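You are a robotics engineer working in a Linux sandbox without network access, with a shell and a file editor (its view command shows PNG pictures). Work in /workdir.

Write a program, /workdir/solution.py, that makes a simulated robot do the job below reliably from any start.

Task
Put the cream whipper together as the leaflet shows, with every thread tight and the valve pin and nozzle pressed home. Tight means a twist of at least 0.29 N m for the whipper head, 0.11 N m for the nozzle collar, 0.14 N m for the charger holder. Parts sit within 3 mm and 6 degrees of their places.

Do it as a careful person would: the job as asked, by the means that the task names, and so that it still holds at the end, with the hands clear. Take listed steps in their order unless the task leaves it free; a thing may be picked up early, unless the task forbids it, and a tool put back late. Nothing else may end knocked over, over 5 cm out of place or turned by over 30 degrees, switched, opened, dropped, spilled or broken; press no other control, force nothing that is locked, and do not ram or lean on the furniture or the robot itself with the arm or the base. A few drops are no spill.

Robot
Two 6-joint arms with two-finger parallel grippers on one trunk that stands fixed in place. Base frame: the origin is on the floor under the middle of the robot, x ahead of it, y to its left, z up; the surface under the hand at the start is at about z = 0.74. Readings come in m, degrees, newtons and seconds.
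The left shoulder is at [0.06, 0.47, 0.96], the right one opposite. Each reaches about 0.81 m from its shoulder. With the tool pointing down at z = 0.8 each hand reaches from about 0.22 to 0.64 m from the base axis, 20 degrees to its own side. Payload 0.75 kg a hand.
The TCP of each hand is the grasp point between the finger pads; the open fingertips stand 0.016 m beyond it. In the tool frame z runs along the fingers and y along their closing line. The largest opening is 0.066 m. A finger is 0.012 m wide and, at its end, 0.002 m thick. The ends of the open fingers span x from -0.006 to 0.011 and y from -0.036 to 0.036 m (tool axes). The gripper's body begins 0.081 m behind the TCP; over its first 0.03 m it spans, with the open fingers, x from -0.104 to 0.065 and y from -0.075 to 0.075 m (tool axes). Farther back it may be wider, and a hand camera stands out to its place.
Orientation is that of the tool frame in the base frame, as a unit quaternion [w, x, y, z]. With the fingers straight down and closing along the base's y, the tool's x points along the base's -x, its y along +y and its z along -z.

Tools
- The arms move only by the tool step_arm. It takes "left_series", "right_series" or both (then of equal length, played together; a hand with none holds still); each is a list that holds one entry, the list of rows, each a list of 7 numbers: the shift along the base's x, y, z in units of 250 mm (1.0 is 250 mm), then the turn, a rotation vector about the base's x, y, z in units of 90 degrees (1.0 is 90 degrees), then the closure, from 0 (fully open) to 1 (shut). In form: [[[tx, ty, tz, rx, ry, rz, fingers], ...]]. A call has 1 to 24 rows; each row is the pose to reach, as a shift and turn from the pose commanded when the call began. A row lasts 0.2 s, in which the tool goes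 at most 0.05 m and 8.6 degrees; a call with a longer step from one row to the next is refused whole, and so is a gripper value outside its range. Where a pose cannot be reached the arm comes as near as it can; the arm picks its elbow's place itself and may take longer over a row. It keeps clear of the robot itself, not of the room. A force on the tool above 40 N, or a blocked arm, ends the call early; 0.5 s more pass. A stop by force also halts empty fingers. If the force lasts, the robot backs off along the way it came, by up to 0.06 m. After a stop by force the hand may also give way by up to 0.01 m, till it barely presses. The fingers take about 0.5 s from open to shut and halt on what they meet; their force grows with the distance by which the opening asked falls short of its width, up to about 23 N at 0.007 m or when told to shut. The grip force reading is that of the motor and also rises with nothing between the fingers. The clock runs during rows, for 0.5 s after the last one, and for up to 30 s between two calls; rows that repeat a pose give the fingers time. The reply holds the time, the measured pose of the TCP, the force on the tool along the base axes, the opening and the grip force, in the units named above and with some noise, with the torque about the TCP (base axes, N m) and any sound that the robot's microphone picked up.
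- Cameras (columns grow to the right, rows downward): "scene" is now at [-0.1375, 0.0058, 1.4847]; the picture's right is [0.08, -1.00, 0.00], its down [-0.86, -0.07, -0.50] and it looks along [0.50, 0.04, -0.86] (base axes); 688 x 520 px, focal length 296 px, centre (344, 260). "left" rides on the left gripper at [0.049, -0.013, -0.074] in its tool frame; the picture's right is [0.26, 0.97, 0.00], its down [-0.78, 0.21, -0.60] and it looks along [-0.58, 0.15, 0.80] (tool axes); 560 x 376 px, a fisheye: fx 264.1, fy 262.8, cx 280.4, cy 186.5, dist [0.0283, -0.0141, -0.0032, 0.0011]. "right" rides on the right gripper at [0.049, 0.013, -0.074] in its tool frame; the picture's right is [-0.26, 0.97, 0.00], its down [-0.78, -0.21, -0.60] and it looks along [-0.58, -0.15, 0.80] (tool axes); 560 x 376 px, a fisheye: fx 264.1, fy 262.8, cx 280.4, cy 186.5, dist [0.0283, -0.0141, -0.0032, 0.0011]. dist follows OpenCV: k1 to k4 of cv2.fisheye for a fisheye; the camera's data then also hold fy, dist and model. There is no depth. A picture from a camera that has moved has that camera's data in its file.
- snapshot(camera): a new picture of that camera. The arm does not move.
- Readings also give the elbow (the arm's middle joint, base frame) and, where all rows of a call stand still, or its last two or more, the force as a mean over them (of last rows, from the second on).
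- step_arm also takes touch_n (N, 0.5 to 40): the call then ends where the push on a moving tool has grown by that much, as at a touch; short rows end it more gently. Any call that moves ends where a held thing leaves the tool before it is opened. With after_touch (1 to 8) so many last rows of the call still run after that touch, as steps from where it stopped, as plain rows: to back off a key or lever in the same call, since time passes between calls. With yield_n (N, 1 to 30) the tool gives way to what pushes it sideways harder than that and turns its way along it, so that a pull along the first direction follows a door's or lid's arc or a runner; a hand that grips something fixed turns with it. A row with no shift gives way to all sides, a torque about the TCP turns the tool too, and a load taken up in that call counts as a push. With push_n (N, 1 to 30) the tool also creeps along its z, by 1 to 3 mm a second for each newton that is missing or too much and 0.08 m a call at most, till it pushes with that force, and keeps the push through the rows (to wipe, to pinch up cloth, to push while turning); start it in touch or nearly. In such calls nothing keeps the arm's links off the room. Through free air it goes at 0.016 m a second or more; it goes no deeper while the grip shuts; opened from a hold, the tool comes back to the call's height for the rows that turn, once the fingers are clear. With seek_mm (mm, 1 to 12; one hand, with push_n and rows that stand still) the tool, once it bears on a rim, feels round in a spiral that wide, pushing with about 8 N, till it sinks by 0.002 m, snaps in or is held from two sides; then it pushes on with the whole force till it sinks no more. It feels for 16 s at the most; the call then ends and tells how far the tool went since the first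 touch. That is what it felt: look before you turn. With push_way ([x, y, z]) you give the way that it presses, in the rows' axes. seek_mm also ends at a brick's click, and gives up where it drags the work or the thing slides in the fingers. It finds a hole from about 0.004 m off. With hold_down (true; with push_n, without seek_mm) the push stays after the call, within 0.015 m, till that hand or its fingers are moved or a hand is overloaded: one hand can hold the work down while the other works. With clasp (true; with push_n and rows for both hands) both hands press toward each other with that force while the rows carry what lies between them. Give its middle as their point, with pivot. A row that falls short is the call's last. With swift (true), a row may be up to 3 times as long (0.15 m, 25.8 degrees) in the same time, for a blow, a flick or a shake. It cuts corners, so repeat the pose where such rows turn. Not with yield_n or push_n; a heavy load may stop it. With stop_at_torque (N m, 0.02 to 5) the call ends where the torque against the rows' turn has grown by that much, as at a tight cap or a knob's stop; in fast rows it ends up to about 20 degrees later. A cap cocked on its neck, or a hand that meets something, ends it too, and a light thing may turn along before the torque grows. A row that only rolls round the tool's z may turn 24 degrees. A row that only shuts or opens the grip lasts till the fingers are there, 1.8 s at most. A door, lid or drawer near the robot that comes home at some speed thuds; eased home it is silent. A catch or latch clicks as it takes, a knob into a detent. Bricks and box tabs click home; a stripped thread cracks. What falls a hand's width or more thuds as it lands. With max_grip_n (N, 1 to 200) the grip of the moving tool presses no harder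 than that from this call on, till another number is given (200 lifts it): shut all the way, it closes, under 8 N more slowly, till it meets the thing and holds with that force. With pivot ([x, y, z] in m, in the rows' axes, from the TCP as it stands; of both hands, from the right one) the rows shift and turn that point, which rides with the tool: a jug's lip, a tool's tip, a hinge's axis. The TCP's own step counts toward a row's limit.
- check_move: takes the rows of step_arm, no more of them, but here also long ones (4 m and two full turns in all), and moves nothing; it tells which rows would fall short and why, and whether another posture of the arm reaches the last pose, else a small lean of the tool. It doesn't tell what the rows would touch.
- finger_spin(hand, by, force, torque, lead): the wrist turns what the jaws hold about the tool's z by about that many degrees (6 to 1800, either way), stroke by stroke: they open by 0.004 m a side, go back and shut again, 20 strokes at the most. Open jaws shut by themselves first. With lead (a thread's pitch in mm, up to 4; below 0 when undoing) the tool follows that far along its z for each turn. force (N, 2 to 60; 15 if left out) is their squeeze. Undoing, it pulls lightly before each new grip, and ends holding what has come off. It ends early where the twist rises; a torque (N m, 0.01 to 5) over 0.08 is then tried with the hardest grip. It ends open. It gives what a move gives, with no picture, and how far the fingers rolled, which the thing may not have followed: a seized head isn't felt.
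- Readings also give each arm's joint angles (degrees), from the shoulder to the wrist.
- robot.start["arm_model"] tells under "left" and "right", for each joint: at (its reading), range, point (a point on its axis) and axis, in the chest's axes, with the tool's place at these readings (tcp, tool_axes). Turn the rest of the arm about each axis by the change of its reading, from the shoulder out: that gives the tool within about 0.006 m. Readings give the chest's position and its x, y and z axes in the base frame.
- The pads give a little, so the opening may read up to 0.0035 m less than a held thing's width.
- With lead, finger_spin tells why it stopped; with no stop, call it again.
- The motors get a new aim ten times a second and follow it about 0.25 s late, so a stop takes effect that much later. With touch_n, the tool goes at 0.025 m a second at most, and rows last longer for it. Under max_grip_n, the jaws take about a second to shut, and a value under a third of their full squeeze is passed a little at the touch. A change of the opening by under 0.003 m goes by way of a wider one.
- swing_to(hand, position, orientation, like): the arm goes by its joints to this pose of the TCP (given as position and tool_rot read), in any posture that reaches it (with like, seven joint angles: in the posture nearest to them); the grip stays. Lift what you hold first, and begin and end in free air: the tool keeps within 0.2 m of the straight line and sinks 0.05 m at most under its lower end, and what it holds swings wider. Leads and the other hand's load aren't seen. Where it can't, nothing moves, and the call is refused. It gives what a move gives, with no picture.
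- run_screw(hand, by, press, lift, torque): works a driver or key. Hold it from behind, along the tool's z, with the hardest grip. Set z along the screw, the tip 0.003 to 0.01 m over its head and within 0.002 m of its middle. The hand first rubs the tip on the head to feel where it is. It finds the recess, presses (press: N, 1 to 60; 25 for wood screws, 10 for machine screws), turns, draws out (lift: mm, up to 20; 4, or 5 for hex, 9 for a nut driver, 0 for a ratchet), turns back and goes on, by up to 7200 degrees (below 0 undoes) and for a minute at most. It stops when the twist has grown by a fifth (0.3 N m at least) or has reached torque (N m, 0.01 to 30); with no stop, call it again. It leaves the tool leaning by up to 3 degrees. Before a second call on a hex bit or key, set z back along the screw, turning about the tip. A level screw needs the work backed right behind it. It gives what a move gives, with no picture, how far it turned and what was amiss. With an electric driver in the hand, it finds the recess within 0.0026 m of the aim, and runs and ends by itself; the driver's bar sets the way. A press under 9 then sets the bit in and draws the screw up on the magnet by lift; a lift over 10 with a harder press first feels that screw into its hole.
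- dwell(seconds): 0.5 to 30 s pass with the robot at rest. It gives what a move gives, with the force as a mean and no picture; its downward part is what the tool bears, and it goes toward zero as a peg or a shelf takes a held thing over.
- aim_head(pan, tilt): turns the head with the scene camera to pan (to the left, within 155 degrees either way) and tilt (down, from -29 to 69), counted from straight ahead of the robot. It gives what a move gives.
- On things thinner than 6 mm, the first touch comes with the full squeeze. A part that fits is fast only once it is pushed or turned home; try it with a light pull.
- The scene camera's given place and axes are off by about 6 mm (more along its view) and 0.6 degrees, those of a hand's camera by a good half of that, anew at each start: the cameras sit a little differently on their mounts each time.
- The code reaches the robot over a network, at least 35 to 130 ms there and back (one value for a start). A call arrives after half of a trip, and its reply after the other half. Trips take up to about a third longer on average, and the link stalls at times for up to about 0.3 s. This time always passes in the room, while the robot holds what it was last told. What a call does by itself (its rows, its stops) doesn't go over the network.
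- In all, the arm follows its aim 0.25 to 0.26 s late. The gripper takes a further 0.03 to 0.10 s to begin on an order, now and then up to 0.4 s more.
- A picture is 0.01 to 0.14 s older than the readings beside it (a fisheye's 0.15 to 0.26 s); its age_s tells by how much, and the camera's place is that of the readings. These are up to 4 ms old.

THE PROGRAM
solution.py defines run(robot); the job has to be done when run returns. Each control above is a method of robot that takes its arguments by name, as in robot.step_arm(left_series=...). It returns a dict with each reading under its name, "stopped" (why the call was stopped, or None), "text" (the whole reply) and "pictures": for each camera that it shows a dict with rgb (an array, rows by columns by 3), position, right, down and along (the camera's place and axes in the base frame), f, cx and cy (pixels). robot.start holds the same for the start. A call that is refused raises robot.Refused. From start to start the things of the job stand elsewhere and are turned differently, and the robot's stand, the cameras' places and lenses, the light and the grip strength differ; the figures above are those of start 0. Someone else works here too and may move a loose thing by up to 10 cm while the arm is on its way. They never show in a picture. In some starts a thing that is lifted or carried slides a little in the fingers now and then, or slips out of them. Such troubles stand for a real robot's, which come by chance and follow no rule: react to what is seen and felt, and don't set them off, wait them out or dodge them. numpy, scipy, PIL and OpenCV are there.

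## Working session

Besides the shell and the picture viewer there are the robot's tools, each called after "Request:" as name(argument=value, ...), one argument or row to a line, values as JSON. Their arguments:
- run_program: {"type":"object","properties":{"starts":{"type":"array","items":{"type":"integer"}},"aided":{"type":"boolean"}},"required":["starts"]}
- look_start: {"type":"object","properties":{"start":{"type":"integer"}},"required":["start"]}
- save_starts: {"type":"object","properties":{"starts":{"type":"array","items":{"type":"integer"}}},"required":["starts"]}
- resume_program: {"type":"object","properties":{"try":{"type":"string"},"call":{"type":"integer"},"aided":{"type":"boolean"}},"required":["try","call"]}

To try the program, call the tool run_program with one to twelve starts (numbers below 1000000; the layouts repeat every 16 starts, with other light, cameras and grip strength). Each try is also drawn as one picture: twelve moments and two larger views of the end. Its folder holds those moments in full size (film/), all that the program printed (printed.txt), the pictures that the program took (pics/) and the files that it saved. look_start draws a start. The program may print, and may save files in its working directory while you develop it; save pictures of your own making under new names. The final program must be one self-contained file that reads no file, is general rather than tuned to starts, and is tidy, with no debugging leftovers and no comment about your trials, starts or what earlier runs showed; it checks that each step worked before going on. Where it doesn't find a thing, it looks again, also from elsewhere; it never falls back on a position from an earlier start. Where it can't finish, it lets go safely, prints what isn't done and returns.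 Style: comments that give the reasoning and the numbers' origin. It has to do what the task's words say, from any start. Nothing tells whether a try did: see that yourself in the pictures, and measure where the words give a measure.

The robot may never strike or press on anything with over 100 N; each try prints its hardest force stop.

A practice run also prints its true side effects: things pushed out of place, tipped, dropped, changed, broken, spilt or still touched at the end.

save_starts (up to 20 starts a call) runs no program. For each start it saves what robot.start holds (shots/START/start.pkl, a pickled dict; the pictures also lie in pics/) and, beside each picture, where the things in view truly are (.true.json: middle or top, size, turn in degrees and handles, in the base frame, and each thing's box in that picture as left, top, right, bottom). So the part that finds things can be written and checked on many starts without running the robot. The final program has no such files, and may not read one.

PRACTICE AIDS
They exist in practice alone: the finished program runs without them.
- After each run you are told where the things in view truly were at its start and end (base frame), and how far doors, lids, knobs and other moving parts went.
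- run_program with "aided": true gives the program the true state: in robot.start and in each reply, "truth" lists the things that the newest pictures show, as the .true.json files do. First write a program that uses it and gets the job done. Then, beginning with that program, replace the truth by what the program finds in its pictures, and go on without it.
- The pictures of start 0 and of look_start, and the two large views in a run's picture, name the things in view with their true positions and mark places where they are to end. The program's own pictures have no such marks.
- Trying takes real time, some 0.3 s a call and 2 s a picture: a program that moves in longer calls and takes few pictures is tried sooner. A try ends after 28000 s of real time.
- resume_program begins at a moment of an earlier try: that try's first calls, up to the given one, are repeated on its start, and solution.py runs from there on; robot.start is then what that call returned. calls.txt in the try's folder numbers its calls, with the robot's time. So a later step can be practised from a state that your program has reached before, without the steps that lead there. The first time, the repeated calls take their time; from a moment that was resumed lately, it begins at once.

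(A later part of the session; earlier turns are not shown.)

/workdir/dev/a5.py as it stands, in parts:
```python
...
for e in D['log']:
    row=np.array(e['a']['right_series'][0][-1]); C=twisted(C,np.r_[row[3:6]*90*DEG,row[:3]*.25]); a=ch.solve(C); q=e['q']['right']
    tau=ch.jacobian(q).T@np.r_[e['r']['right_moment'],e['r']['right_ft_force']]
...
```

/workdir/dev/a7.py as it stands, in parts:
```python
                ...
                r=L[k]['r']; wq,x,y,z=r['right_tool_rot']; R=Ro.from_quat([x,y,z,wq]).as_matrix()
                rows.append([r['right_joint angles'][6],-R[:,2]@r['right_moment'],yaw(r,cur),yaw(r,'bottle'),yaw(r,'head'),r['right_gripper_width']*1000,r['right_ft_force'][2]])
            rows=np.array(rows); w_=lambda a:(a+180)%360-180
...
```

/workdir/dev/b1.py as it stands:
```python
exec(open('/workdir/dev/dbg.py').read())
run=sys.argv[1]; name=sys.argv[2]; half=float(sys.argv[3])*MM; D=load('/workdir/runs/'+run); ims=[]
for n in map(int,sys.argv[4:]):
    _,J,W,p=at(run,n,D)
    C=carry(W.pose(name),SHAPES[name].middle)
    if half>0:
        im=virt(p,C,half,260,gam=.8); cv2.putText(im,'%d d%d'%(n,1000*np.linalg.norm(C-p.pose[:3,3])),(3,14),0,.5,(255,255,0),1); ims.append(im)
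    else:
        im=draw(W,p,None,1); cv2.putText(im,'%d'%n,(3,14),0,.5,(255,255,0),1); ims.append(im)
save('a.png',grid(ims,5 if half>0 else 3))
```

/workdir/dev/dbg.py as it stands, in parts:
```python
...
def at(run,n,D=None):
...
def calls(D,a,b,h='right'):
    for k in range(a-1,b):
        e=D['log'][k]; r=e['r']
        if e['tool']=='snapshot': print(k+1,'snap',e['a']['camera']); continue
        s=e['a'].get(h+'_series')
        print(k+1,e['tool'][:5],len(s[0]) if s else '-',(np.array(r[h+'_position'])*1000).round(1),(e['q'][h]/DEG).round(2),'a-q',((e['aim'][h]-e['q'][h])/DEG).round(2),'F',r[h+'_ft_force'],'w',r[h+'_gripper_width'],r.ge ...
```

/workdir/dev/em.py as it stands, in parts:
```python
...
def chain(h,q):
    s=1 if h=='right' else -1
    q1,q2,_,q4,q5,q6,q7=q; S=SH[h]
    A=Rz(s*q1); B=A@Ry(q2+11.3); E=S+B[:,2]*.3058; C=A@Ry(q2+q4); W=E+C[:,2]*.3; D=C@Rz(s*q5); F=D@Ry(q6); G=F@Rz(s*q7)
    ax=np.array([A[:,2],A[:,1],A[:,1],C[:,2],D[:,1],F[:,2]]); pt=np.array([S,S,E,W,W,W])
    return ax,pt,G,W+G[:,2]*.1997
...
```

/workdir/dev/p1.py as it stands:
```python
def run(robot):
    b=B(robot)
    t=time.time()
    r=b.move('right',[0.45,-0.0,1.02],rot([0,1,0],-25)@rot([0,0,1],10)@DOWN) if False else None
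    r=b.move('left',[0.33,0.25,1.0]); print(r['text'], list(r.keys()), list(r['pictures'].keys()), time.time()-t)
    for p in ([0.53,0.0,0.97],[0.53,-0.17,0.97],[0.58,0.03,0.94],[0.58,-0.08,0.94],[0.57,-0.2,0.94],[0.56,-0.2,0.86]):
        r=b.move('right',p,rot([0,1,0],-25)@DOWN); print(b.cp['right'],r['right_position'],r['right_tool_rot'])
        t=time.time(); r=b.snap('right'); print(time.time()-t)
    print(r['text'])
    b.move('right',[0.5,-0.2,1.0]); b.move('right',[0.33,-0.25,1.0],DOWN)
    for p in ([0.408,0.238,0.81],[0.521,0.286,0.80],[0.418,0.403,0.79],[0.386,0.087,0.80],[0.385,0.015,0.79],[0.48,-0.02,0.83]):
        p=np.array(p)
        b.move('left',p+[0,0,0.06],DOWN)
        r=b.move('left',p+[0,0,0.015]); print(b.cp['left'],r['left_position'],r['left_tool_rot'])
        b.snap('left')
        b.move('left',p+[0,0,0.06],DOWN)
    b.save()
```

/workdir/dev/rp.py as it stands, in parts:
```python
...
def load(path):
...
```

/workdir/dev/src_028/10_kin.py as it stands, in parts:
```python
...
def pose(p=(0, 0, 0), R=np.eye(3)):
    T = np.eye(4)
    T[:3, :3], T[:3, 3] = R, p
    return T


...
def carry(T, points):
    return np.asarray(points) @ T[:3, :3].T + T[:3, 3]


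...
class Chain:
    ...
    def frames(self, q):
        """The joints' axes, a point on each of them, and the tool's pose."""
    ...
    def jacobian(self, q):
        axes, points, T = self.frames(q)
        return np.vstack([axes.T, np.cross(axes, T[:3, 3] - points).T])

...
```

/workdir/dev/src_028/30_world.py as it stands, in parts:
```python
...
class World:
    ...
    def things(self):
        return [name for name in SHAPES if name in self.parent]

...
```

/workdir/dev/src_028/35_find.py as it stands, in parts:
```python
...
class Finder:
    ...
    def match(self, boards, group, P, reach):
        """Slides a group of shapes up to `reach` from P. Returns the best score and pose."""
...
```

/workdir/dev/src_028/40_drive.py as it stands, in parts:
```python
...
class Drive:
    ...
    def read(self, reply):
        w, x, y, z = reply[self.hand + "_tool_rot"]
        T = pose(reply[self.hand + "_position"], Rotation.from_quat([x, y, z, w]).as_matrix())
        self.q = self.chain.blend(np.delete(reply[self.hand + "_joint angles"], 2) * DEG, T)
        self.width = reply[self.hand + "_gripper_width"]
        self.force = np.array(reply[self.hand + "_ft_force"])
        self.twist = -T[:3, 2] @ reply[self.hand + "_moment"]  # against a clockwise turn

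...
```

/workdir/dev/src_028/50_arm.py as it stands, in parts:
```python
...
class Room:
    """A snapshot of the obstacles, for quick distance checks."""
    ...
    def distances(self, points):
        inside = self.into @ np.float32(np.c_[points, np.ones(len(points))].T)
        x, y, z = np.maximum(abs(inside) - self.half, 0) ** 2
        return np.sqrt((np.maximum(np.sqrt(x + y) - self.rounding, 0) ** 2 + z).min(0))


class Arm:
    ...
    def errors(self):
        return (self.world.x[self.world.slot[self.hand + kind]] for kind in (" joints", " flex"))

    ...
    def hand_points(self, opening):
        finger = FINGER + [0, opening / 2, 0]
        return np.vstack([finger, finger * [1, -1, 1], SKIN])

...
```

View /workdir/pics/b.png

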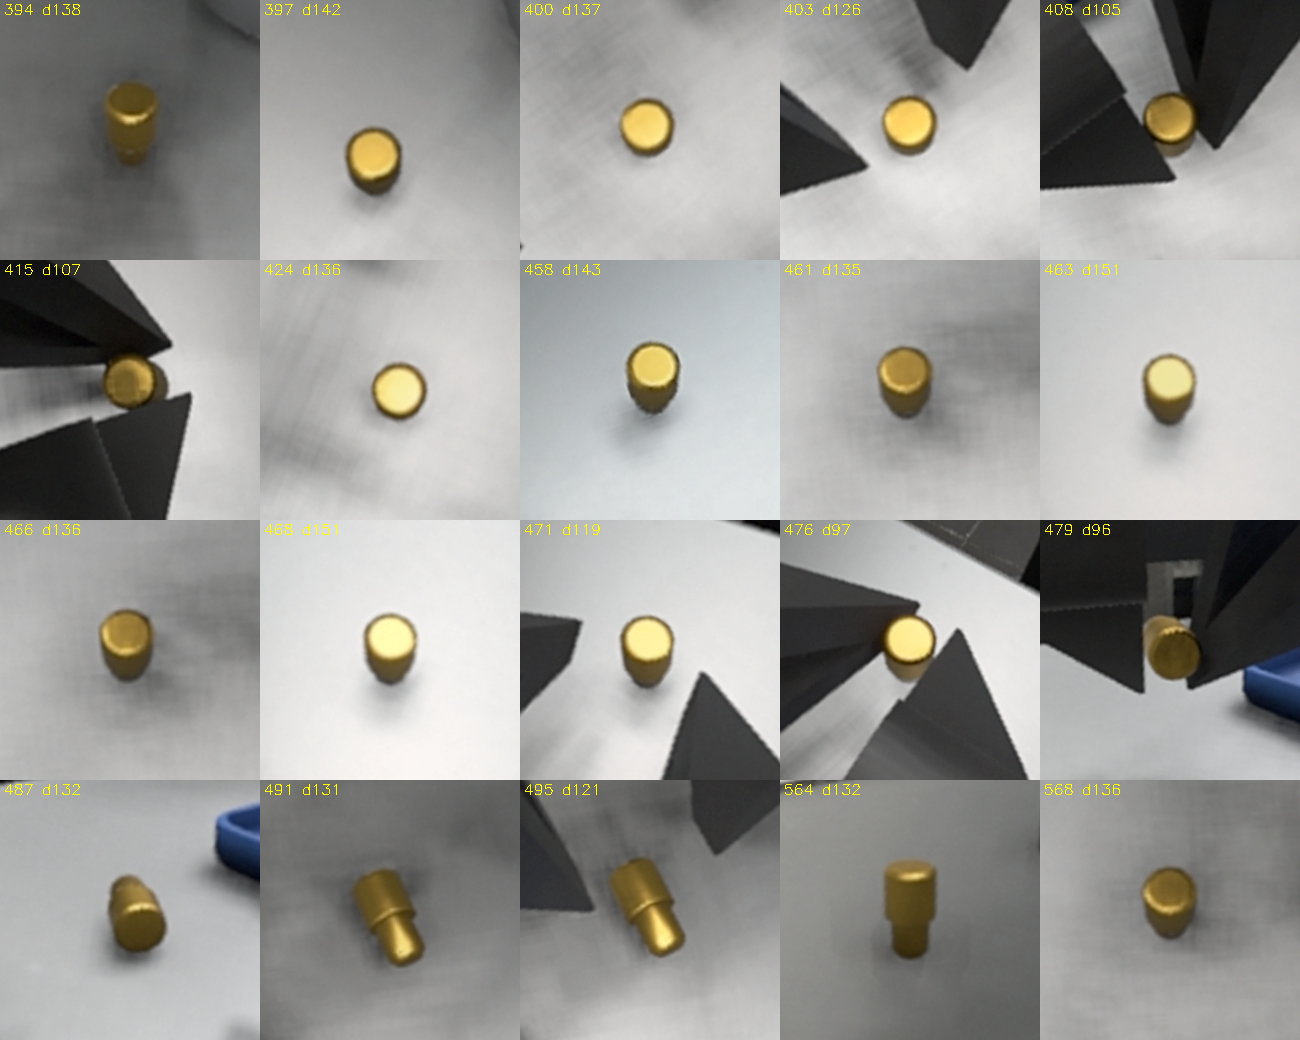

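View /workdir/pics/a.png

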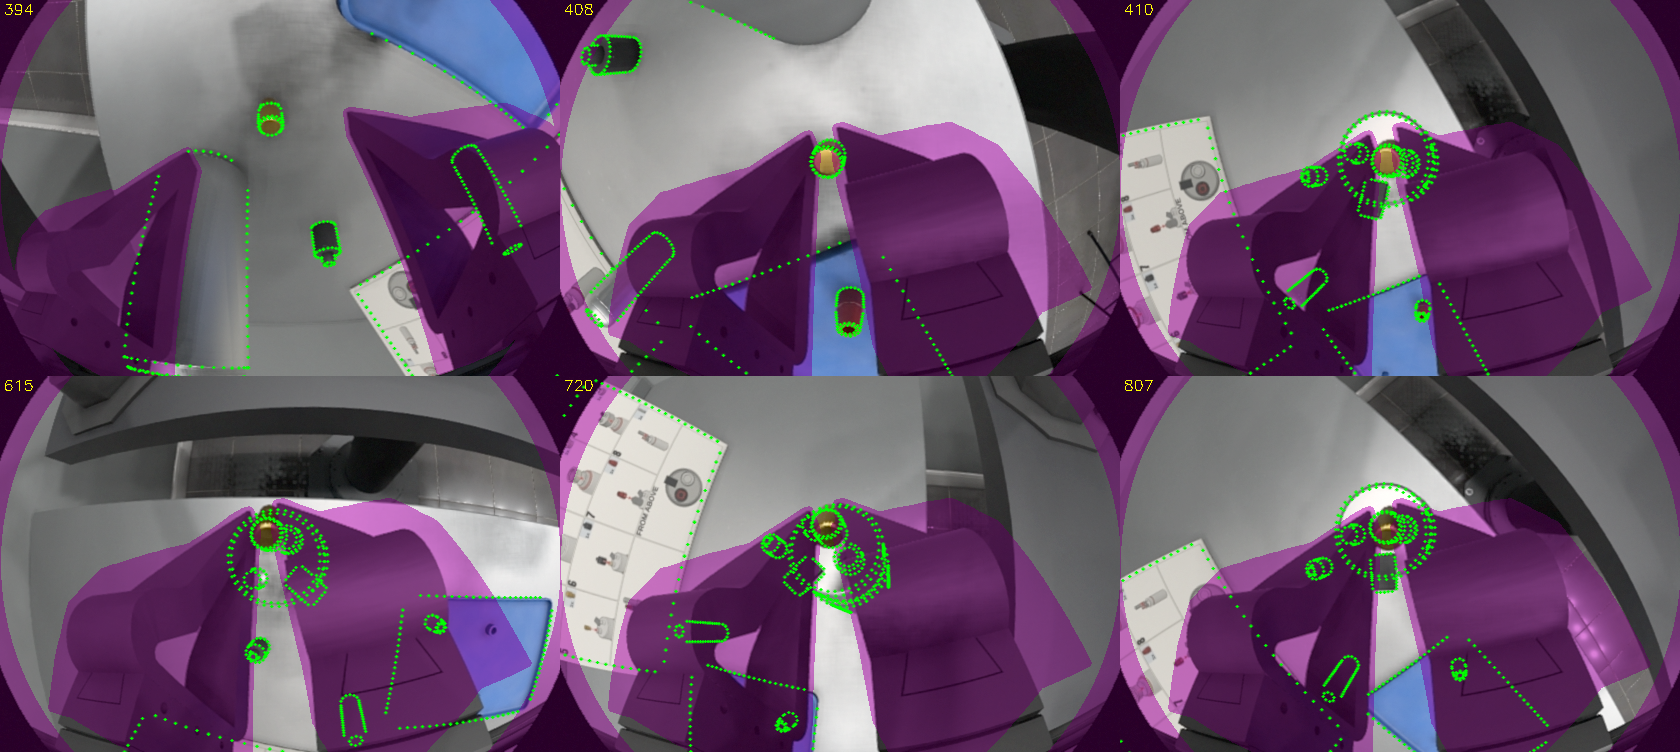

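```bash
cd /workdir; awk '/DONE collar/{f=1} f' runs/028_start53/notes.txt | grep -v "search\|tray est\|leaflet est\|gasket est\|sieve est" | cut -c1-170 | head -48; echo;  awk '/DONE head/{f=1} f' runs/028_start55/notes.txt | grep -v "tray est\|leaflet est\|gasket est\|sieve est" | cut -c1-170 | head -70; grep -h "take right \(pin\|nozzle\)" runs/028_start*/notes.txt | awk '{print $6,$NF}' | sort | uniq -c
```

```text
526 149s 41m DONE collar h 32.8 collar est[300 -56 931] t0 true[297 -54 930] t0 y-14 | bottle est[290 -47 817] t0 true[287 -44 816] t0 y-176
526 149s 41m ===== nozzle
526 149s 41m relocate nozzle
526 150s 41m take right nozzle [  0. -30.]
528 150s 41m   look r rig 0.99 tra 0.89 hol 0.61
528 150s 41m   choose True [0.97 0.61] nozzle est[482   3 760] t0 true[479   9 759] t0 y71
531 150s 41m   look r *noz 0.97
539 151s 42m   look r *noz 0.96
549 151s 42m   look r *noz 0.99
554 151s 42m TROUBLE the fingers do not get round the nozzle @ mount fetch shift relocate take
560 152s 43m survey
588 159s 44m    bottle est[290 -47 816] t0 true[287 -44 816] t0 y-176
588 159s 44m    head est[290 -47 901] t0 y138 true[286 -46 900] t0 y139
588 159s 44m    pin est[300 -56 923] t0 true[298 -50 923] t0 y120
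588 159s 44m    collar est[300 -56 931] t0 true[298 -53 930] t0 y-14
588 159s 44m    nozzle est[483   3 759] t0 true[479   8 759] t0 y74
588 159s 44m    holder est[526 235 783] t0 true[519 241 783] t0 y-92
588 159s 44m ===== nozzle
588 160s 44m relocate nozzle
588 160s 44m take left nozzle [  0. -30.]
590 161s 44m   look l lef 0.98 tra 1.00 hol 0.78
590 161s 44m   choose True [0.83 0.62] nozzle est[483   2 759] t0 true[479   8 759] t0 y74
594 162s 44m   look l *noz 0.98 tra 0.96 hol 0.74
603 162s 44m TROUBLE the nozzle is not in the grip @ fetch shift relocate take shut feel
609 162s 44m survey
637 169s 45m    bottle est[290 -47 816] t0 true[287 -44 816] t0 y-176
637 169s 45m    head est[290 -47 901] t0 y138 true[286 -46 900] t0 y139
637 169s 45m    pin est[300 -56 923] t0 true[298 -50 923] t0 y120
637 169s 45m    collar est[300 -56 931] t0 true[298 -53 930] t0 y-14
637 169s 45m    nozzle est[483   2 759] t0 true[479   9 759] t0 y72
637 169s 45m    holder est[524 233 783] t0 true[519 241 783] t0 y-92
637 169s 45m ===== nozzle
637 169s 45m relocate nozzle
637 169s 45m take right nozzle [ 15. -30.]
639 170s 45m   look r rig 0.97
639 170s 45m   choose True [0.92 0.57] nozzle est[483   3 759] t0 true[479   9 759] t0 y72
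642 170s 45m   look r *noz 0.91 hol 0.89
645 170s 46m TROUBLE the nozzle is not in the grip @ fetch shift relocate take shut feel
651 171s 46m survey
679 177s 47m    bottle est[290 -47 816] t0 true[287 -44 816] t0 y-176
679 177s 47m    head est[290 -47 901] t0 y138 true[286 -46 900] t0 y139
679 177s 47m    pin est[300 -56 923] t0 true[298 -50 923] t0 y120
679 177s 47m    collar est[300 -56 930] t0 true[298 -53 930] t0 y-14
679 177s 47m    nozzle est[486   6 759] t0 true[481  13 759] t0 y77
679 177s 47m    holder est[526 234 783] t0 true[519 241 783] t0 y-92
679 177s 47m ===== nozzle
679 177s 47m relocate nozzle
679 178s 47m take right nozzle [ 15. -30.]

404 126s 30m DONE head h 138.4 head est[ 320 -179  903] t0 y93 true[ 311 -182  900] t0 y94 | bottle est[ 320 -179  818] t0 true[ 314 -182  816] t0 y-32
404 126s 30m ===== pin
404 126s 30m take right pin [90.  0.]
406 127s 30m   look r rig 0.99 noz 0.97 tra 0.78 hol 1.00
406 127s 30m   choose False [0.67 0.61] pin est[302 -60 753] t0 true[297 -63 751] t0 y145
406 129s 30m   choose True [0.69 0.67 0.63] pin est[303 -59 753] t176 true[297 -63 751] t0 y145
406 129s 30m relocate pin
406 136s 30m take right pin [-180. -180.]
408 136s 31m   look r rig 0.97
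408 136s 31m   choose False [0.67 0.66] pin est[303 -59 753] t176 true[297 -63 751] t0 y145
408 139s 31m   choose True [0.8  0.69 0.68] pin est[300 -60 754] t176 true[297 -63 751] t0 y145
411 139s 31m   look r *pin 0.64
415 139s 31m TROUBLE the pin is not in the grip @ fetch shift relocate take shut feel
422 140s 31m survey
450 147s 33m    bottle est[ 320 -179  817] t0 true[ 314 -182  816] t0 y-32
450 147s 33m    head est[ 320 -179  902] t0 y93 true[ 311 -182  900] t0 y94
450 147s 33m    pin est[306 -60 753] t176 true[299 -65 751] t0 y147
450 147s 33m    collar est[506 148 761] t0 true[502 145 760] t0 y-128
450 147s 33m    nozzle est[369 -67 757] t0 true[364 -70 755] t0 y-19
450 147s 33m    holder est[382 274 785] t0 true[379 273 783] t0 y-11
450 147s 33m ===== pin
450 147s 33m relocate pin
450 152s 33m take right pin [  15. -135.]
452 153s 33m   look r rig 1.00 noz 0.79 tra 1.00
452 153s 33m   choose False [0.61 0.55] pin est[306 -60 753] t176 true[299 -65 751] t0 y147
452 155s 33m   choose True [0.64 0.61 0.59] pin est[306 -62 753] t0 true[299 -65 751] t0 y147
453 155s 33m relocated True pin est[306 -62 753] t0 true[299 -65 751] t0 y147
453 156s 33m take right pin [0. 0.]
455 157s 33m   look r rig 1.00 bot 0.53 noz 0.98 tra 0.88
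455 157s 33m   choose False [0.65 0.62] pin est[305 -62 753] t0 true[299 -65 751] t0 y147
455 159s 33m   choose True [0.75 0.69 0.69] pin est[309 -64 753] t174 true[299 -65 751] t0 y147
455 159s 33m relocate pin
455 161s 33m relocated False pin est[309 -64 753] t174 true[299 -65 751] t0 y147
455 161s 33m relocate nozzle
455 163s 33m take right nozzle [90.  0.]
457 163s 33m   look r rig 0.98 pin 0.54 col 0.93 tra 0.94 hol 1.00
457 164s 33m   choose True [0.77 0.62] nozzle est[369 -68 757] t0 true[364 -70 755] t0 y-19
460 164s 33m   look r *noz 0.85 pin 0.33 tra 0.96 hol 1.00
465 164s 34m   taken w 16.7 miss [ 0.4 -0.1  1.5]
467 165s 34m   look r *noz 0.98 pin 0.40 hol 1.00
467 165s 34m   lifted [-0.8 -0.  20.2] axis [-0.01 -0.   -1.  ]
469 165s 34m   look r *noz 0.92 col 0.97 tra 1.00
472 165s 34m   lowered left -0.3 F [-3.4 -3.6  8. ]
477 166s 34m   look r rig 1.00 col 0.90 hol 0.96 tra 1.00
477 166s 34m   choose True [0.95 0.61] nozzle est[ 427 -109  757] t0 true[ 421 -112  755] t0 y-20
478 166s 34m relocated True nozzle est[ 427 -109  757] t0 true[ 421 -112  755] t0 y-20
478 166s 34m relocate pin
478 168s 34m relocated False pin est[309 -63 753] t174 true[299 -65 751] t0 y147
478 168s 34m relocate nozzle
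478 170s 34m take right nozzle [45.  0.]
480 170s 34m   look r rig 1.00
480 170s 34m   choose True [0.99 0.6 ] nozzle est[ 427 -109  757] t0 true[ 421 -112  755] t0 y-20
483 171s 34m   look r *noz 0.95
488 171s 34m   taken w 17.1 miss [ 0.7 -0.5 -0.4]
490 171s 35m   look r *noz 0.95
490 171s 35m   lifted [ 0.6 -0.1 19.5] axis [-0.01  0.   -1.  ]
492 172s 35m   look r *noz 0.92
497 172s 35m   lowered left -0.3 F [0.3 0.1 1.7]
502 172s 35m   look r rig 1.00 pin 0.40
502 172s 35m   choose True [0.96 0.67] nozzle est[ 438 -139  757] t0 true[ 432 -143  755] t0 y-20
503 173s 35m relocated True nozzle est[ 438 -139  757] t0 true[ 432 -143  755] t0 y-20
503 173s 35m relocate pin
503 174s 35m relocated False pin est[309 -63 753] t174 true[299 -65 751] t0 y147
503 174s 35m TROUBLE neither hand can move the pin @ mount fetch shift
507 174s 35m survey
535 181s 36m    bottle est[ 320 -179  817] t0 true[ 314 -182  816] t0 y-32
535 181s 36m    head est[ 320 -179  902] t0 y93 true[ 311 -182  900] t0 y94
535 181s 36m    pin est[306 -63 753] t174 true[299 -65 751] t0 y147
535 181s 36m    collar est[506 147 761] t0 true[502 145 760] t0 y-128
535 181s 36m    nozzle est[ 438 -139  757] t0 true[ 432 -143  755] t0 y-20
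      1 nozzle -15.]
      6 nozzle -30.]
      9 nozzle 0.]
      1 pin -105.]
      6 pin -135.]
      2 pin -15.]
      1 pin -165.]
      1 pin -180.]
      3 pin -45.]
      5 pin -90.]
     21 pin 0.]
      1 pin 15.]
      5 pin 45.]
      1 pin 75.]
      1 pin 90.]
```

```bash
cd /workdir/dev; export OMP_NUM_THREADS=1 OPENBLAS_NUM_THREADS=1; python3 b1.py 028_start53 nozzle 45 528 531 539 549 590 594 639 642; cat > b2.py <<'EOF'
exec(open('/workdir/dev/dbg.py').read())
D=load('/workdir/runs/'+sys.argv[1]); calls(D,int(sys.argv[2]),int(sys.argv[3]),sys.argv[4] if len(sys.argv)>4 else 'right')
EOF
python3 b2.py 028_start53 531 539; python3 b2.py 028_start53 594 603 left; python3 b2.py 028_start53 642 645
```

```text
531 snap right
532 step_ 3 [457.   17.3 784.9] [ 58.74  57.99  54.26 -32.65  53.37  66.52] a-q [-0.16 -1.82  0.69  0.04 -0.34 -1.3 ] F [-5.0, -9.9, 2.1] w 0.032 
533 step_ 3 [458.3  17.7 784.4] [ 58.67  58.61  53.03 -32.31  54.26  66.03] a-q [-0.24 -0.86  0.07 -0.19 -0.47  0.31] F [-3.6, -4.8, 1.8] w 0.032 
534 step_ 3 [459.1  16.6 785.4] [ 58.54  58.3   53.48 -32.34  53.99  66.  ] a-q [-0.14 -0.33 -0.81  0.01  0.13 -0.04] F [8.0, 12.4, -4.4] w 0.032 
535 step_ 3 [459.3  16.2 785.5] [ 58.51  58.26  53.55 -32.38  53.99  66.01] a-q [-0.16 -2.47  0.08 -0.2  -0.32  0.13] F [7.5, 13.5, -3.5] w 0.032 
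536 step_ 3 [459.5  16.3 785.2] [ 58.45  58.    54.19 -32.51  53.19  66.27] a-q [-0.11 -2.23 -0.51 -0.08  0.48 -0.13] F [6.0, 10.7, -0.7] w 0.032 
537 step_ 7 [473.6  25.7 790.4] [ 57.71  60.32  48.81 -31.77  53.77  65.09] a-q [ 0.61 -3.52  5.05 -0.69 -0.34  1.13] F [-6.0, -10.3, 7.4] w 0.032 
538 step_ 4 [456.6  14.1 792.3] [ 58.68  56.95  54.79 -32.46  54.37  66.34] a-q [-1.3   4.61 -5.46  0.22 -0.98 -1.19] F [7.8, 12.5, -4.5] w 0.032 
539 snap right
594 snap left
595 step_ 3 [469.5   3.7 787.9] [ 57.63  57.33  55.61 -35.83  55.54  80.69] a-q [ 0.34 -3.78  1.49  0.6   0.62 -0.34] F [-6.9, 10.3, 1.1] w 0.0322 
596 step_ 3 [467.2   7.1 785. ] [ 57.61  57.29  56.07 -35.45  56.04  80.12] a-q [-0.15 -0.65 -1.12 -0.2  -0.54  0.22] F [6.3, -11.7, -3.6] w 0.0322 
597 step_ 3 [468.2   4.7 787.7] [ 57.59  57.07  56.03 -35.41  55.5   80.31] a-q [-0.14 -2.21 -0.08  0.07  0.46 -0.15] F [1.6, -2.8, -3.6] w 0.0322 
598 step_ 7 [478.8   5.6 768.8] [ 56.58  60.48  52.88 -35.11  54.91  79.56] a-q [ 0.85 -5.72  2.25 -0.22  0.57  0.8 ] F [-5.9, 7.3, 3.1] w 0.0322 
599 step_ 3 [479.4   4.9 769. ] [ 56.59  60.61  52.63 -35.21  54.91  79.63] a-q [-0.1  -0.37 -1.01  0.03  0.03 -0.22] F [-5.3, 10.0, 2.8] w 0.0322 
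600 step_ 3 [479.6   4.9 769.1] [ 56.59  60.62  52.61 -35.28  54.91  79.8 ] a-q [ 0.18 -0.4  -0.94 -0.1   0.28 -0.37] F [-3.8, 6.5, 2.6] w 0.0322 
601 step_ 3 [479.5   4.8 769. ] [ 56.61  60.64  52.59 -35.28  54.92  79.8 ] a-q [ 0.17 -0.42 -0.92 -0.01  0.27 -0.38] F [-4.0, 4.8, 1.6] w 0.0322 
602 step_ 3 [479.5   4.8 768.9] [ 56.6   60.64  52.61 -35.26  54.88  79.82] a-q [ 0.17 -0.42 -0.94  0.07  0.31 -0.39] F [-2.8, 3.7, 2.3] w 0.0322 
603 step_ 3 [479.9   4.1 769. ] [ 56.64  61.    51.84 -35.14  55.44  79.29] a-q [-0.03 -0.78 -0.17 -0.05 -0.25  0.14] F [-3.0, 5.7, 3.2] w 0.02 
642 snap right
643 step_ 3 [460.5  11.9 784.6] [ 56.37  53.41  63.48 -29.77  42.18  52.01] a-q [ 0.03 -1.9   0.62 -0.04 -0.3   0.38] F [-6.6, -8.4, 2.1] w 0.032 
644 step_ 7 [470.5  15.3 765.5] [ 55.76  57.32  59.63 -29.84  41.85  51.5 ] a-q [ 0.8  -4.42  3.11 -0.25  0.37  0.86] F [-4.3, -6.8, 3.7] w 0.032 
645 step_ 3 [472.2  16.1 766. ] [ 55.63  57.42  59.41 -29.78  41.53  52.71] a-q [-0.05 -0.56 -0.57  0.1  -0.02 -1.31] F [-5.0, -6.5, 3.6] w 0.0212 
```

View /workdir/pics/a.png

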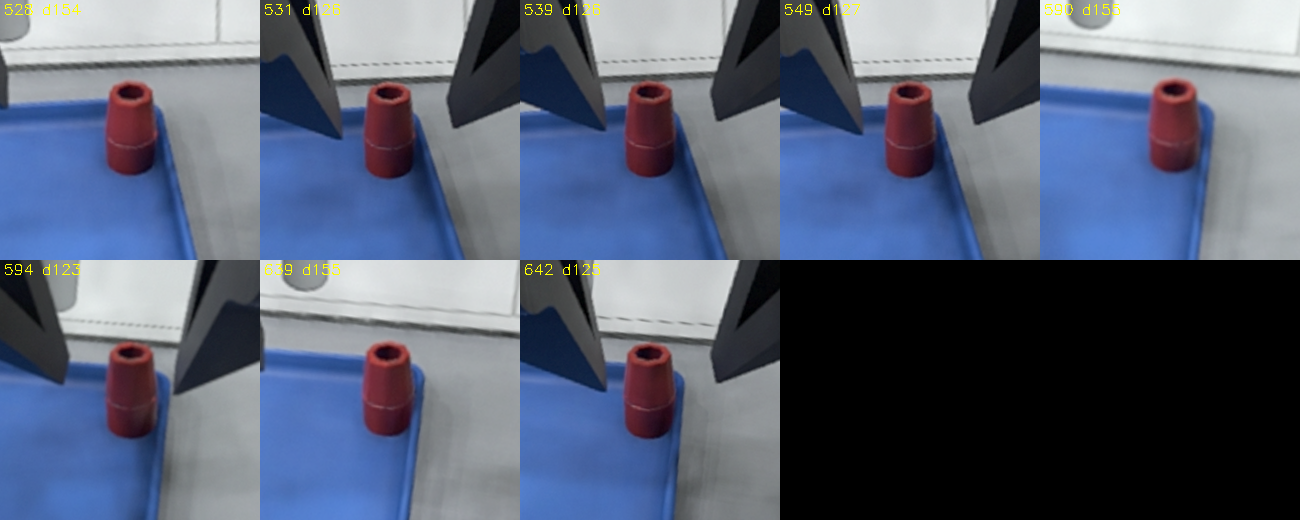

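```bash
cd /workdir/dev; export OMP_NUM_THREADS=1 OPENBLAS_NUM_THREADS=1; cat > b3.py <<'EOF'
exec(open('/workdir/dev/dbg.py').read())
D=load('/workdir/runs/028_start53')
for k in (536,537,538,547,554):
    e=D['log'][k-1]; print(k,(np.array(e['a']['right_series'][0])[:,:6]*[250,250,250,90,90,90]).round(1)[[0,-1]]); print(e['r']['text'][:330].replace('\n',' | '), e['r']['right_position'], e['r']['right_ft_force'],e['r']['right_moment'],e['r']['right_elbow'])
_,J,W,p=at('028_start53',531,D)
for k in (536,537):
  for h,d in J.link.drives.items(): d.read(D['log'][k-1]['r'])
  print(W.pose('right').round(3)); H=J.right
  for n in W.things():
    R=Room(W,'right',[m for m in W.things() if m!=n]); pts=carry(W.pose('right'),H.hand_points(.032)); d=R.distances(pts); print(n,(d.min()*1000).round(1),(H.hand_points(.032)[d.argmin()]*1000).round(),end='; ')
  print()
EOF
python3 b3.py; python3 b1.py 028_start53 nozzle 0 528 531 539
```

```text
536 [[ -1.8  -2.5 -12.   -0.8   0.7  -0.1]
 [ -1.8  -2.5 -12.   -0.8   0.7  -0.1]]
time_s: 1045.2 | left_position: [0.2207, 0.3998, 1.0903] | left_tool_rot: [0.0, 0.173, 0.985, 0.001] | left_ft_force: [1.3, 0.3, -0.1] | left_mean force: [0.35, -0.35, -0.49] | left_moment: [-0.02, -0.12, 0.02] | left_gripper_width: 0.0659 | left_grasp_force: 0.1 | left_joint angles: [23.7, -34.4, 0.0, 115.0, -0.1, 99.5, 3.6] | left_elbow: [-0.04 [0.4595, 0.0163, 0.7852] [6.0, 10.7, -0.7] [-0.12, 0.1, -0.09] [0.2125, -0.2245, 1.068]
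537 [[  2.7   1.1  -9.1  -0.1   0.1   0.1]
 [ 11.5  -0.1 -25.5  -0.6   0.2  -0.1]]
time_s: 1047.2 | left_position: [0.2207, 0.3998, 1.0903] | left_tool_rot: [0.0, 0.173, 0.985, 0.001] | left_ft_force: [0.4, 0.4, 0.2] | left_mean force: [0.68, 0.04, -0.38] | left_moment: [-0.02, -0.06, -0.02] | left_gripper_width: 0.0659 | left_grasp_force: 0.0 | left_joint angles: [23.7, -34.4, 0.0, 115.0, -0.1, 99.5, 3.6] | left_elbow: [-0.049 [0.4736, 0.0257, 0.7904] [-6.0, -10.3, 7.4] [0.17, 0.1, -0.04] [0.2139, -0.2246, 1.0581]
538 [[ -7.    7.8  44.5   2.2  -1.4   0.1]
 [-16.2   2.5  44.1   1.1  -0.8   0.2]]
time_s: 1048.5 | left_position: [0.2207, 0.3998, 1.0903] | left_tool_rot: [0.0, 0.173, 0.985, 0.001] | left_ft_force: [0.3, -0.3, -0.2] | left_mean force: [0.26, -0.12, -0.59] | left_moment: [-0.03, -0.1, 0.02] | left_gripper_width: 0.0659 | left_grasp_force: 0.1 | left_joint angles: [23.7, -34.5, 0.0, 115.0, -0.1, 99.5, 3.6] | left_elbow: [-0.04 [0.4566, 0.0141, 0.7923] [7.8, 12.5, -4.5] [-0.05, 0.08, -0.04] [0.2079, -0.2298, 1.0728]
547 [[ -2.3  -0.2 -18.4  -1.    0.9   0.2]
 [ -2.3  -0.2 -18.4  -1.    0.9   0.2]]
time_s: 1059.3 | left_position: [0.2206, 0.3999, 1.0904] | left_tool_rot: [-0.001, 0.173, 0.985, 0.001] | left_ft_force: [1.0, 0.0, 0.1] | left_mean force: [0.19, -0.06, -0.21] | left_moment: [-0.05, -0.06, 0.0] | left_gripper_width: 0.0659 | left_grasp_force: 0.1 | left_joint angles: [23.7, -34.5, 0.0, 115.0, -0.1, 99.5, 3.6] | left_elbow: [-0.0 [0.457, 0.0116, 0.7879] [-2.0, -4.0, 2.1] [-0.17, 0.03, -0.09] [0.2096, -0.2271, 1.0757]
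554 [[  3.    3.5  -0.9   0.7  -0.2   0.3]
 [ 12.9   2.8 -16.5   0.5  -0.4   0.3]]
time_s: 1067.5 | left_position: [0.2205, 0.3999, 1.0904] | left_tool_rot: [-0.001, 0.173, 0.985, 0.001] | left_ft_force: [-0.7, 0.4, 0.5] | left_mean force: [0.11, 0.05, -0.04] | left_moment: [-0.04, -0.03, 0.01] | left_gripper_width: 0.0659 | left_grasp_force: 0.1 | left_joint angles: [23.7, -34.5, 0.0, 115.0, -0.1, 99.6, 3.6] | left_elbow: [-0. [0.4729, 0.0257, 0.7897] [-6.7, -9.2, 8.6] [-0.09, 0.19, -0.12] [0.2123, -0.2256, 1.0536]
[[-0.86 -0.    0.5   0.47]
 [ 0.    1.    0.01  0.  ]
 [-0.5   0.01 -0.86  0.78]
 [ 0.    0.    0.    1.  ]]
tray 12.8 [  8. -16.  16.]; leaflet 72.4 [ -2. -18.  16.]; bottle 37.0 [  65.  -32. -105.]; gasket 49.6 [  65.  -32. -105.]; sieve 45.3 [  30.  -38. -170.]; head 36.8 [  30.  -38. -170.]; pin 53.2 [  30.  -38. -170.]; collar 46.7 [  30.  -38. -170.]; nozzle 6.2 [ -2. -16.  16.]; holder 161.7 [-27.  75. -66.]; 
[[-0.86  0.    0.52  0.48]
 [ 0.02  1.    0.03  0.01]
 [-0.52  0.04 -0.85  0.79]
 [ 0.    0.    0.    1.  ]]
tray 17.4 [  8. -18.  16.]; leaflet 61.8 [ -2. -18.  16.]; bottle 52.0 [  65.  -32. -105.]; gasket 61.4 [  65.  -32. -105.]; sieve 58.1 [  30.  -38. -170.]; head 49.8 [  30.  -38. -170.]; pin 66.1 [  30.  -38. -170.]; collar 59.9 [  30.  -38. -170.]; nozzle 0.0 [  8. -16.  16.]; holder 151.8 [-27.  75. -66.]; 
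```

View /workdir/runs/028_start53/film.png

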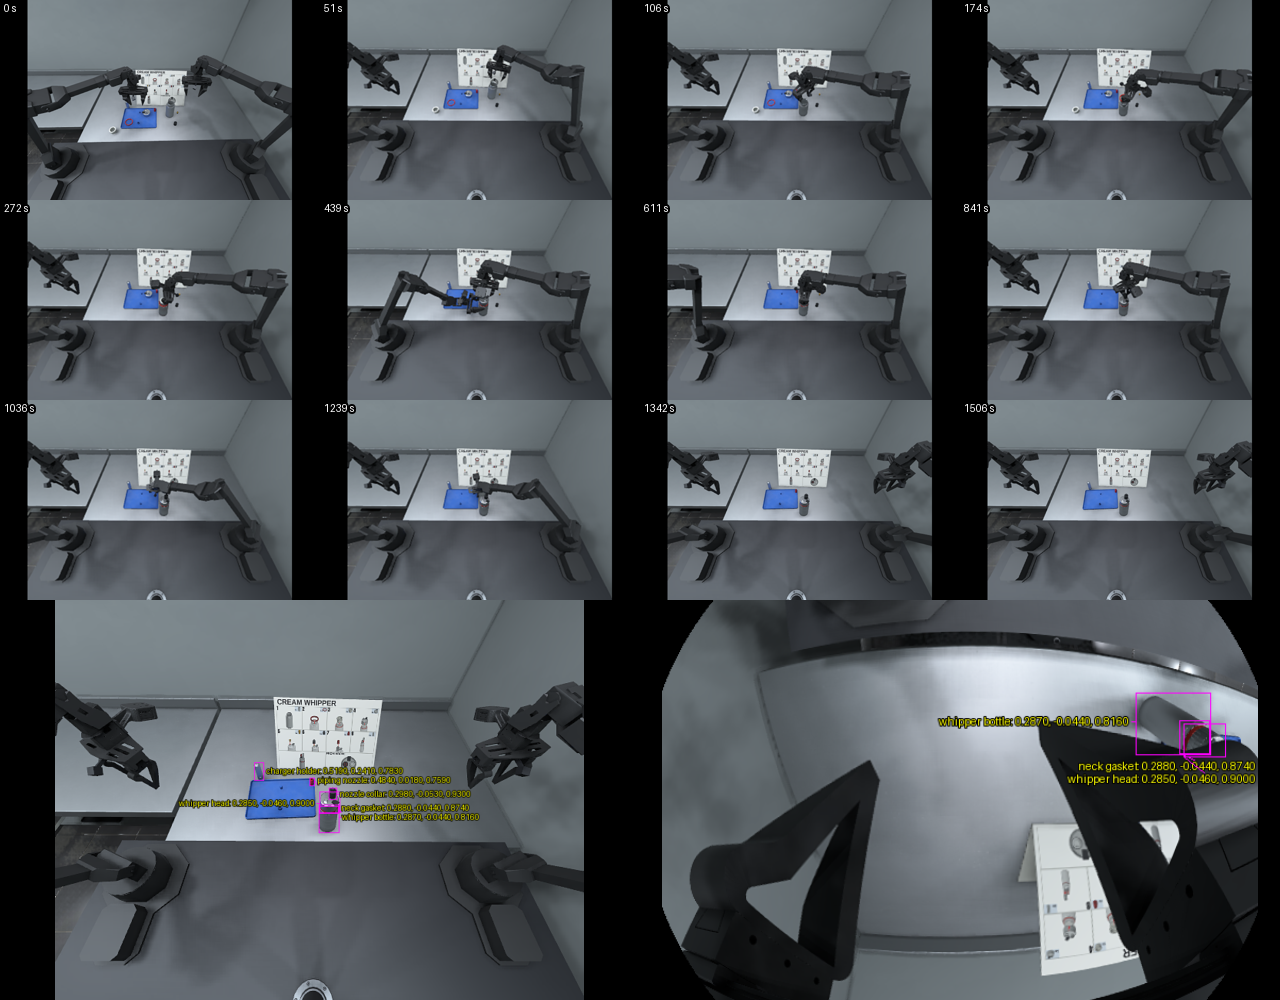

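```bash
cd /workdir/dev; export OMP_NUM_THREADS=1 OPENBLAS_NUM_THREADS=1; cat > b3.py <<'EOF'
exec(open('/workdir/dev/dbg.py').read())
D=load('/workdir/runs/028_start53')
_,J,W,p=at('028_start53',531,D); H=J.right
print(D['log'][536]['r']['text'][-420:])
for k in (532,533,534,535,536,537,538,547,548,554):
  for h,d in J.link.drives.items(): d.read(D['log'][k-1]['r'])
  q=H.drive.q+next(H.errors()); _,j,T=H.chain.frames(q); ts=np.linspace(0,1,41); P=j[2]+ts[:,None]*(j[3]-j[2])
  R=Room(W,'right',['tray','leaflet','nozzle']); d=R.distances(P); t=[t for t in D['log'][k-1]['r']['truth'] if t['name'] in ('nozzle collar','piping nozzle')]
  r=D['log'][k-1]['r']; tau=H.chain.jacobian(H.drive.q).T@np.r_[r['right_moment'],r['right_ft_force']]
  print(k,'dist %.1f at t %.2f'%(d.min()*1000,ts[d.argmin()]),'tau',tau,[(x['centre'],x['tilt']) for x in t])
for k in (598,644):
  for h,d in J.link.drives.items(): d.read(D['log'][k-1]['r'])
  h='left' if k==598 else 'right'; d=J.link.drives[h]; r=D['log'][k-1]['r']; print(k,d.chain.jacobian(d.q).T@np.r_[r[h+'_moment'],r[h+'_ft_force']])
print(H.chain.fore,H.chain.hand,H.chain.upper)
EOF
python3 b3.py; ls ../runs/028_start53/film
```

```text
7, 0.1, -0.04]
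right_gripper_width: 0.032
right_grasp_force: 0.0
right_joint angles: [57.7, 60.3, 0.0, 48.9, -31.7, 53.8, 65.0]
right_elbow: [0.2139, -0.2246, 1.0581]
right joints allow a turn about the tool's z of: [110.0, -240.0]
the right forearm leant on something, up to 20 N
chest position: [-0.0003, -0.0002, 0.96]
chest axes: [[1.0, 0.0, 0.0003], [0.0, 1.0, 0.0], [-0.0003, 0.0, 1.0]]
head pan, tilt: [0.0, 55.0]
532 dist 40.3 at t 0.75 tau [-1.45  0.5   2.3   0.15  1.9   0.05] [([0.298, -0.054, 0.93], 0), ([0.479, 0.009, 0.759], 0)]
533 dist 40.5 at t 0.75 tau [-0.16 -0.09  1.06  0.14  1.01  0.01] [([0.298, -0.054, 0.93], 0), ([0.479, 0.009, 0.759], 0)]
534 dist 41.6 at t 0.75 tau [ 0.97  0.21 -2.63 -0.08 -2.52  0.07] [([0.297, -0.054, 0.93], 0), ([0.479, 0.009, 0.759], 0)]
535 dist 41.8 at t 0.75 tau [ 1.66 -0.39 -3.05 -0.03 -2.68  0.03] [([0.297, -0.054, 0.93], 0), ([0.479, 0.009, 0.759], 0)]
536 dist 41.6 at t 0.75 tau [ 1.27 -1.55 -3.08 -0.22 -2.12  0.02] [([0.297, -0.055, 0.931], 0), ([0.479, 0.009, 0.759], 0)]
537 dist 46.8 at t 0.73 tau [-1.33 -2.81  0.49 -0.14  1.83  0.13] [([0.307, -0.051, 0.931], 3), ([0.481, 0.01, 0.76], 8)]
538 dist 46.1 at t 0.78 tau [ 1.14  0.4  -2.55 -0.08 -2.52  0.01] [([0.298, -0.054, 0.93], 0), ([0.479, 0.008, 0.759], 0)]
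547 dist 44.1 at t 0.78 tau [-0.71 -0.37  0.74 -0.09  0.98 -0.01] [([0.298, -0.053, 0.93], 0), ([0.479, 0.008, 0.759], 0)]
548 dist 46.8 at t 0.78 tau [-0.18  2.13  0.8   0.13 -0.15 -0.02] [([0.298, -0.053, 0.93], 0), ([0.479, 0.008, 0.759], 0)]
554 dist 45.2 at t 0.73 tau [-0.6  -3.39  0.2  -0.13  1.9   0.06] [([0.305, -0.052, 0.931], 2), ([0.481, 0.01, 0.76], 8)]
598 [-0.44  0.01  1.81  0.18  1.82  0.01]
644 [-0.79 -0.63  1.32 -0.02  1.42  0.01]
0.2999716153238502 0.19972766458355237 0.3058961588513332
00_0s.png
01_51s.png
02_106s.png
03_174s.png
04_272s.png
05_439s.png
06_611s.png
07_841s.png
08_1036s.png
09_1239s.png
10_1342s.png
11_1506s.png
```

```bash
cd /workdir/dev; cat > b4.py <<'EOF'
import pickle,sys,re,glob,collections
for d in sorted(glob.glob('/workdir/runs/%s_start*'%sys.argv[1])):
    try: D=pickle.load(open(d+'/log.pkl','rb'))
    except Exception as e: print(d,e); continue
    out=collections.OrderedDict()
    for k,e in enumerate(D['log']):
        for l in e['r'].get('text','').split('\n'):
            if re.match(r'(time_s|left_|right_|chest|head pan|(left|right) joints allow|truth|picture|heard|stopped in row \d+ \(right hand\): the torque)',l) or not l.strip(): continue
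            key=re.sub(r'[-\d.]+','#',l)[:110]; out.setdefault(key,[]).append((k+1,l))
    print(d.split('/')[-1])
    for key,v in out.items():
        if e['tool']=='snapshot' and 0: continue
        print('   ',len(v),[k for k,_ in v[:12]],v[0][1][:150] if len(v)>1 else v[0][1][:200])
EOF
python3 b4.py 028 | head -90
```

```text
028_start48
    183 [4, 6, 8, 10, 12, 14, 17, 19, 21, 23, 25, 27] taken
028_start49
    114 [4, 6, 8, 10, 12, 14, 17, 19, 21, 23, 25, 27] taken
028_start50
    81 [4, 6, 8, 10, 12, 14, 17, 19, 21, 23, 25, 27] taken
    1 [41] stopped in row 11 (right hand): the held thing left the tool; the commanded pose is now the measured one
028_start51
    115 [4, 6, 8, 10, 12, 14, 17, 19, 21, 23, 25, 27] taken
028_start52
    122 [4, 6, 8, 10, 12, 14, 17, 19, 22, 24, 26, 28] taken
028_start53
    178 [4, 6, 8, 10, 12, 14, 17, 19, 21, 23, 25, 27] taken
    17 [536, 537, 538, 541, 542, 543, 544, 545, 546, 551, 552, 553] the right forearm leant on something, up to 6 N
028_start54
    149 [4, 6, 8, 10, 12, 14, 17, 19, 21, 23, 25, 27] taken
028_start55
    167 [4, 6, 8, 10, 12, 14, 17, 19, 21, 23, 25, 27] taken
028_start56
    203 [4, 6, 8, 10, 12, 14, 17, 19, 21, 23, 25, 27] taken
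028_start57
    138 [4, 6, 8, 10, 12, 14, 17, 19, 21, 23, 25, 27] taken
028_start58
    161 [4, 6, 8, 10, 12, 14, 17, 19, 21, 23, 25, 27] taken
028_start59
    148 [4, 6, 8, 10, 12, 14, 17, 19, 22, 24, 26, 28] taken
```

```bash
cd /workdir; f(){ grep -v "search\|tray est\|leaflet est\|gasket est\|sieve est\|holder est\|nozzle est" runs/028_start$1/notes.txt | awk -v a=$2 -v b=$3 '$1>=a && $1<=b' | cut -d' ' -f1,4- | cut -c1-150; echo; }; f 48 255 275; f 48 575 660; f 54 480 540; f 58 403 490
```

```text
255   lowered left 0.5 F [-3.7 -2.8  2.7]
256   look r gas 0.88 *sie 0.94 bot 0.86
261   look r rig 0.97 gas 0.82 *sie 0.95 bot 0.84 noz 0.89 hol 0.82
261 ===== head
261 relocate head
262 take left head [60.  0.]
264   look l lef 1.00 hol 0.96 tra 0.87
264   choose False [0.67 0.59 0.57] head est[413 232 765] t0 y-89 true[408 238 766] t0 y-89
264   choose True [0.69 0.59 0.59] head est[414 234 765] t0 y-89 true[408 238 766] t0 y-89
268   look l lef 1.00 *hea 0.70 hol 0.96 tra 0.84
271   taken w 58.8 miss [-0.7  0.2  0.2]
272 TROUBLE the head is not in the grip @ mount fetch shift relocate lift feel

578   look r rig 0.95 hea 0.70 gas 0.31 *pin 0.86 bot 0.87
578 DONE pin h 33.5 pin est[ 404 -163  922] t1 true[ 399 -158  924] t4 y-37 | bottle est[ 410 -151  815] t0 true[ 405 -146  816] t0 y80
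578 ===== collar
578 relocate collar
578 take right collar [ 30. -30.]
580   look r rig 0.98 noz 0.98 hol 0.90 tra 0.98
580   choose False [0.53] collar est[394  82 763] t0 true[386  87 763] t0 y-143
580   choose False [0.53 0.52 0.23] collar est[394  82 763] t0 true[386  87 763] t0 y-143
580 TROUBLE the collar is not where it was @ mount fetch shift relocate take examine
586 survey
614    bottle est[ 413 -151  815] t0 true[ 405 -146  816] t0 y80
614    head est[ 413 -151  900] t0 y60 true[ 403 -144  900] t0 y60
614    pin est[ 407 -163  922] t1 true[ 399 -158  924] t4 y-37
614    collar est[396  85 763] t0 true[386  87 763] t0 y-143
614 ===== collar
614 relocate collar
614 take right collar [ 30. -30.]
616   look r rig 1.00 noz 0.90 hol 0.98 tra 1.00
616   choose False [0.53] collar est[396  85 763] t0 true[386  87 763] t0 y-143
616   choose False [0.53 0.53 0.23] collar est[396  85 763] t0 true[386  87 763] t0 y-143
616 TROUBLE the collar is not where it was @ mount fetch shift relocate take examine
622 survey
650    bottle est[ 413 -151  815] t0 true[ 405 -146  816] t0 y80
650    head est[ 413 -151  900] t0 y60 true[ 403 -144  900] t0 y60
650    pin est[ 407 -163  922] t1 true[ 399 -158  924] t4 y-37
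650    collar est[396  85 762] t0 true[386  87 763] t0 y-143
650 ===== collar
650 relocate collar
650 take right collar [ 30. -30.]
652   look r rig 1.00 noz 0.93 hol 0.95 tra 1.00
652   choose False [0.56] collar est[396  85 762] t0 true[386  87 763] t0 y-143
652   choose True [0.56 0.56 0.24] collar est[395  84 762] t0 true[386  87 763] t0 y-143
655   look r *col 0.57 noz 0.93 hol 0.98 tra 0.85

480   look r *col 0.98 noz 0.96
488   taken w 21.8 miss [-0.8  0.1  0.2]
490   look r *col 1.00 noz 0.80
490   lifted [-11.8   0.1  24.7] axis [ 0.5  -0.   -0.87]
493   look r *col 0.83
496   lowered left -0.5 F [-1.2 -0.9  2.5]
501   look r rig 1.00
501   choose False [0.48] collar est[ 468 -120  759] t0 true[ 467 -121  760] t0 y-149
501   choose False [0.48 0.48 0.3 ] collar est[ 468 -120  759] t0 true[ 467 -121  760] t0 y-149
501 TROUBLE the collar is not where it was @ mount fetch shift relocate set_down put_down examine
507 survey
535    bottle est[ 334 -125  816] t0 true[ 332 -126  816] t0 y54
535    head est[ 334 -125  900] t1 y172 true[ 332 -129  900] t0 y172
535    pin est[ 348 -127  923] t1 true[ 346 -128  923] t0 y17
535    collar est[ 469 -119  759] t0 true[ 467 -121  760] t0 y-149
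535 ===== collar
535 take right collar [30.  0.]
537   look r rig 0.98
537   choose True [0.95] collar est[ 468 -119  759] t0 true[ 467 -121  760] t0 y-149
540   look r *col 0.89

404   look r rig 1.00 hea 0.80 *pin 0.78 bot 0.93 hol 0.88 noz 0.89 tra 1.00
404 DONE pin h 32.9 pin est[ 406 -145  921] t0 true[ 401 -142  923] t0 y70 | bottle est[ 418 -138  814] t0 true[ 413 -134  816] t0 y-27
404 ===== collar
404 relocate collar
404 take right collar [-135.   30.]
407   look r rig 0.99 hol 1.00 tra 1.00
407   choose False [0.57] collar est[428  69 762] t0 true[423  73 763] t0 y-17
407   choose True [0.57 0.57 0.2 ] collar est[429  69 762] t0 true[423  73 763] t0 y-17
410 TROUBLE the collar is not where it was @ fetch shift relocate take look
417 survey
445    bottle est[ 421 -138  815] t0 true[ 413 -134  816] t0 y-27
445    head est[ 421 -138  899] t0 y30 true[ 411 -132  900] t0 y31
445    pin est[ 409 -145  921] t0 true[ 401 -142  923] t0 y70
445    collar est[429  69 762] t0 true[423  73 763] t0 y-17
445 ===== collar
445 relocate collar
445 take right collar [-135.   30.]
448   look r rig 0.99 hol 1.00 tra 1.00
448   choose False [0.47] collar est[429  69 763] t0 true[423  73 763] t0 y-17
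448   choose False [0.5  0.47 0.15] collar est[429  69 763] t0 true[423  73 763] t0 y-17
448 TROUBLE the collar is not where it was @ mount fetch shift relocate take examine
455 survey
483    bottle est[ 421 -138  815] t0 true[ 413 -134  816] t0 y-27
483    head est[ 421 -138  900] t0 y30 true[ 411 -132  900] t0 y31
483    pin est[ 409 -145  921] t0 true[ 401 -142  923] t0 y70
483    collar est[430  70 762] t0 true[423  73 763] t0 y-17
483 ===== collar
483 relocate collar
483 take right collar [-135.   30.]
486   look r rig 1.00 hol 1.00 tra 1.00
486   choose False [0.56] collar est[430  70 763] t0 true[423  73 763] t0 y-17
486   choose True [0.58 0.56 0.23] collar est[429  70 763] t0 true[423  73 763] t0 y-17
489   look r *col 0.57 hol 1.00 tra 1.00
```

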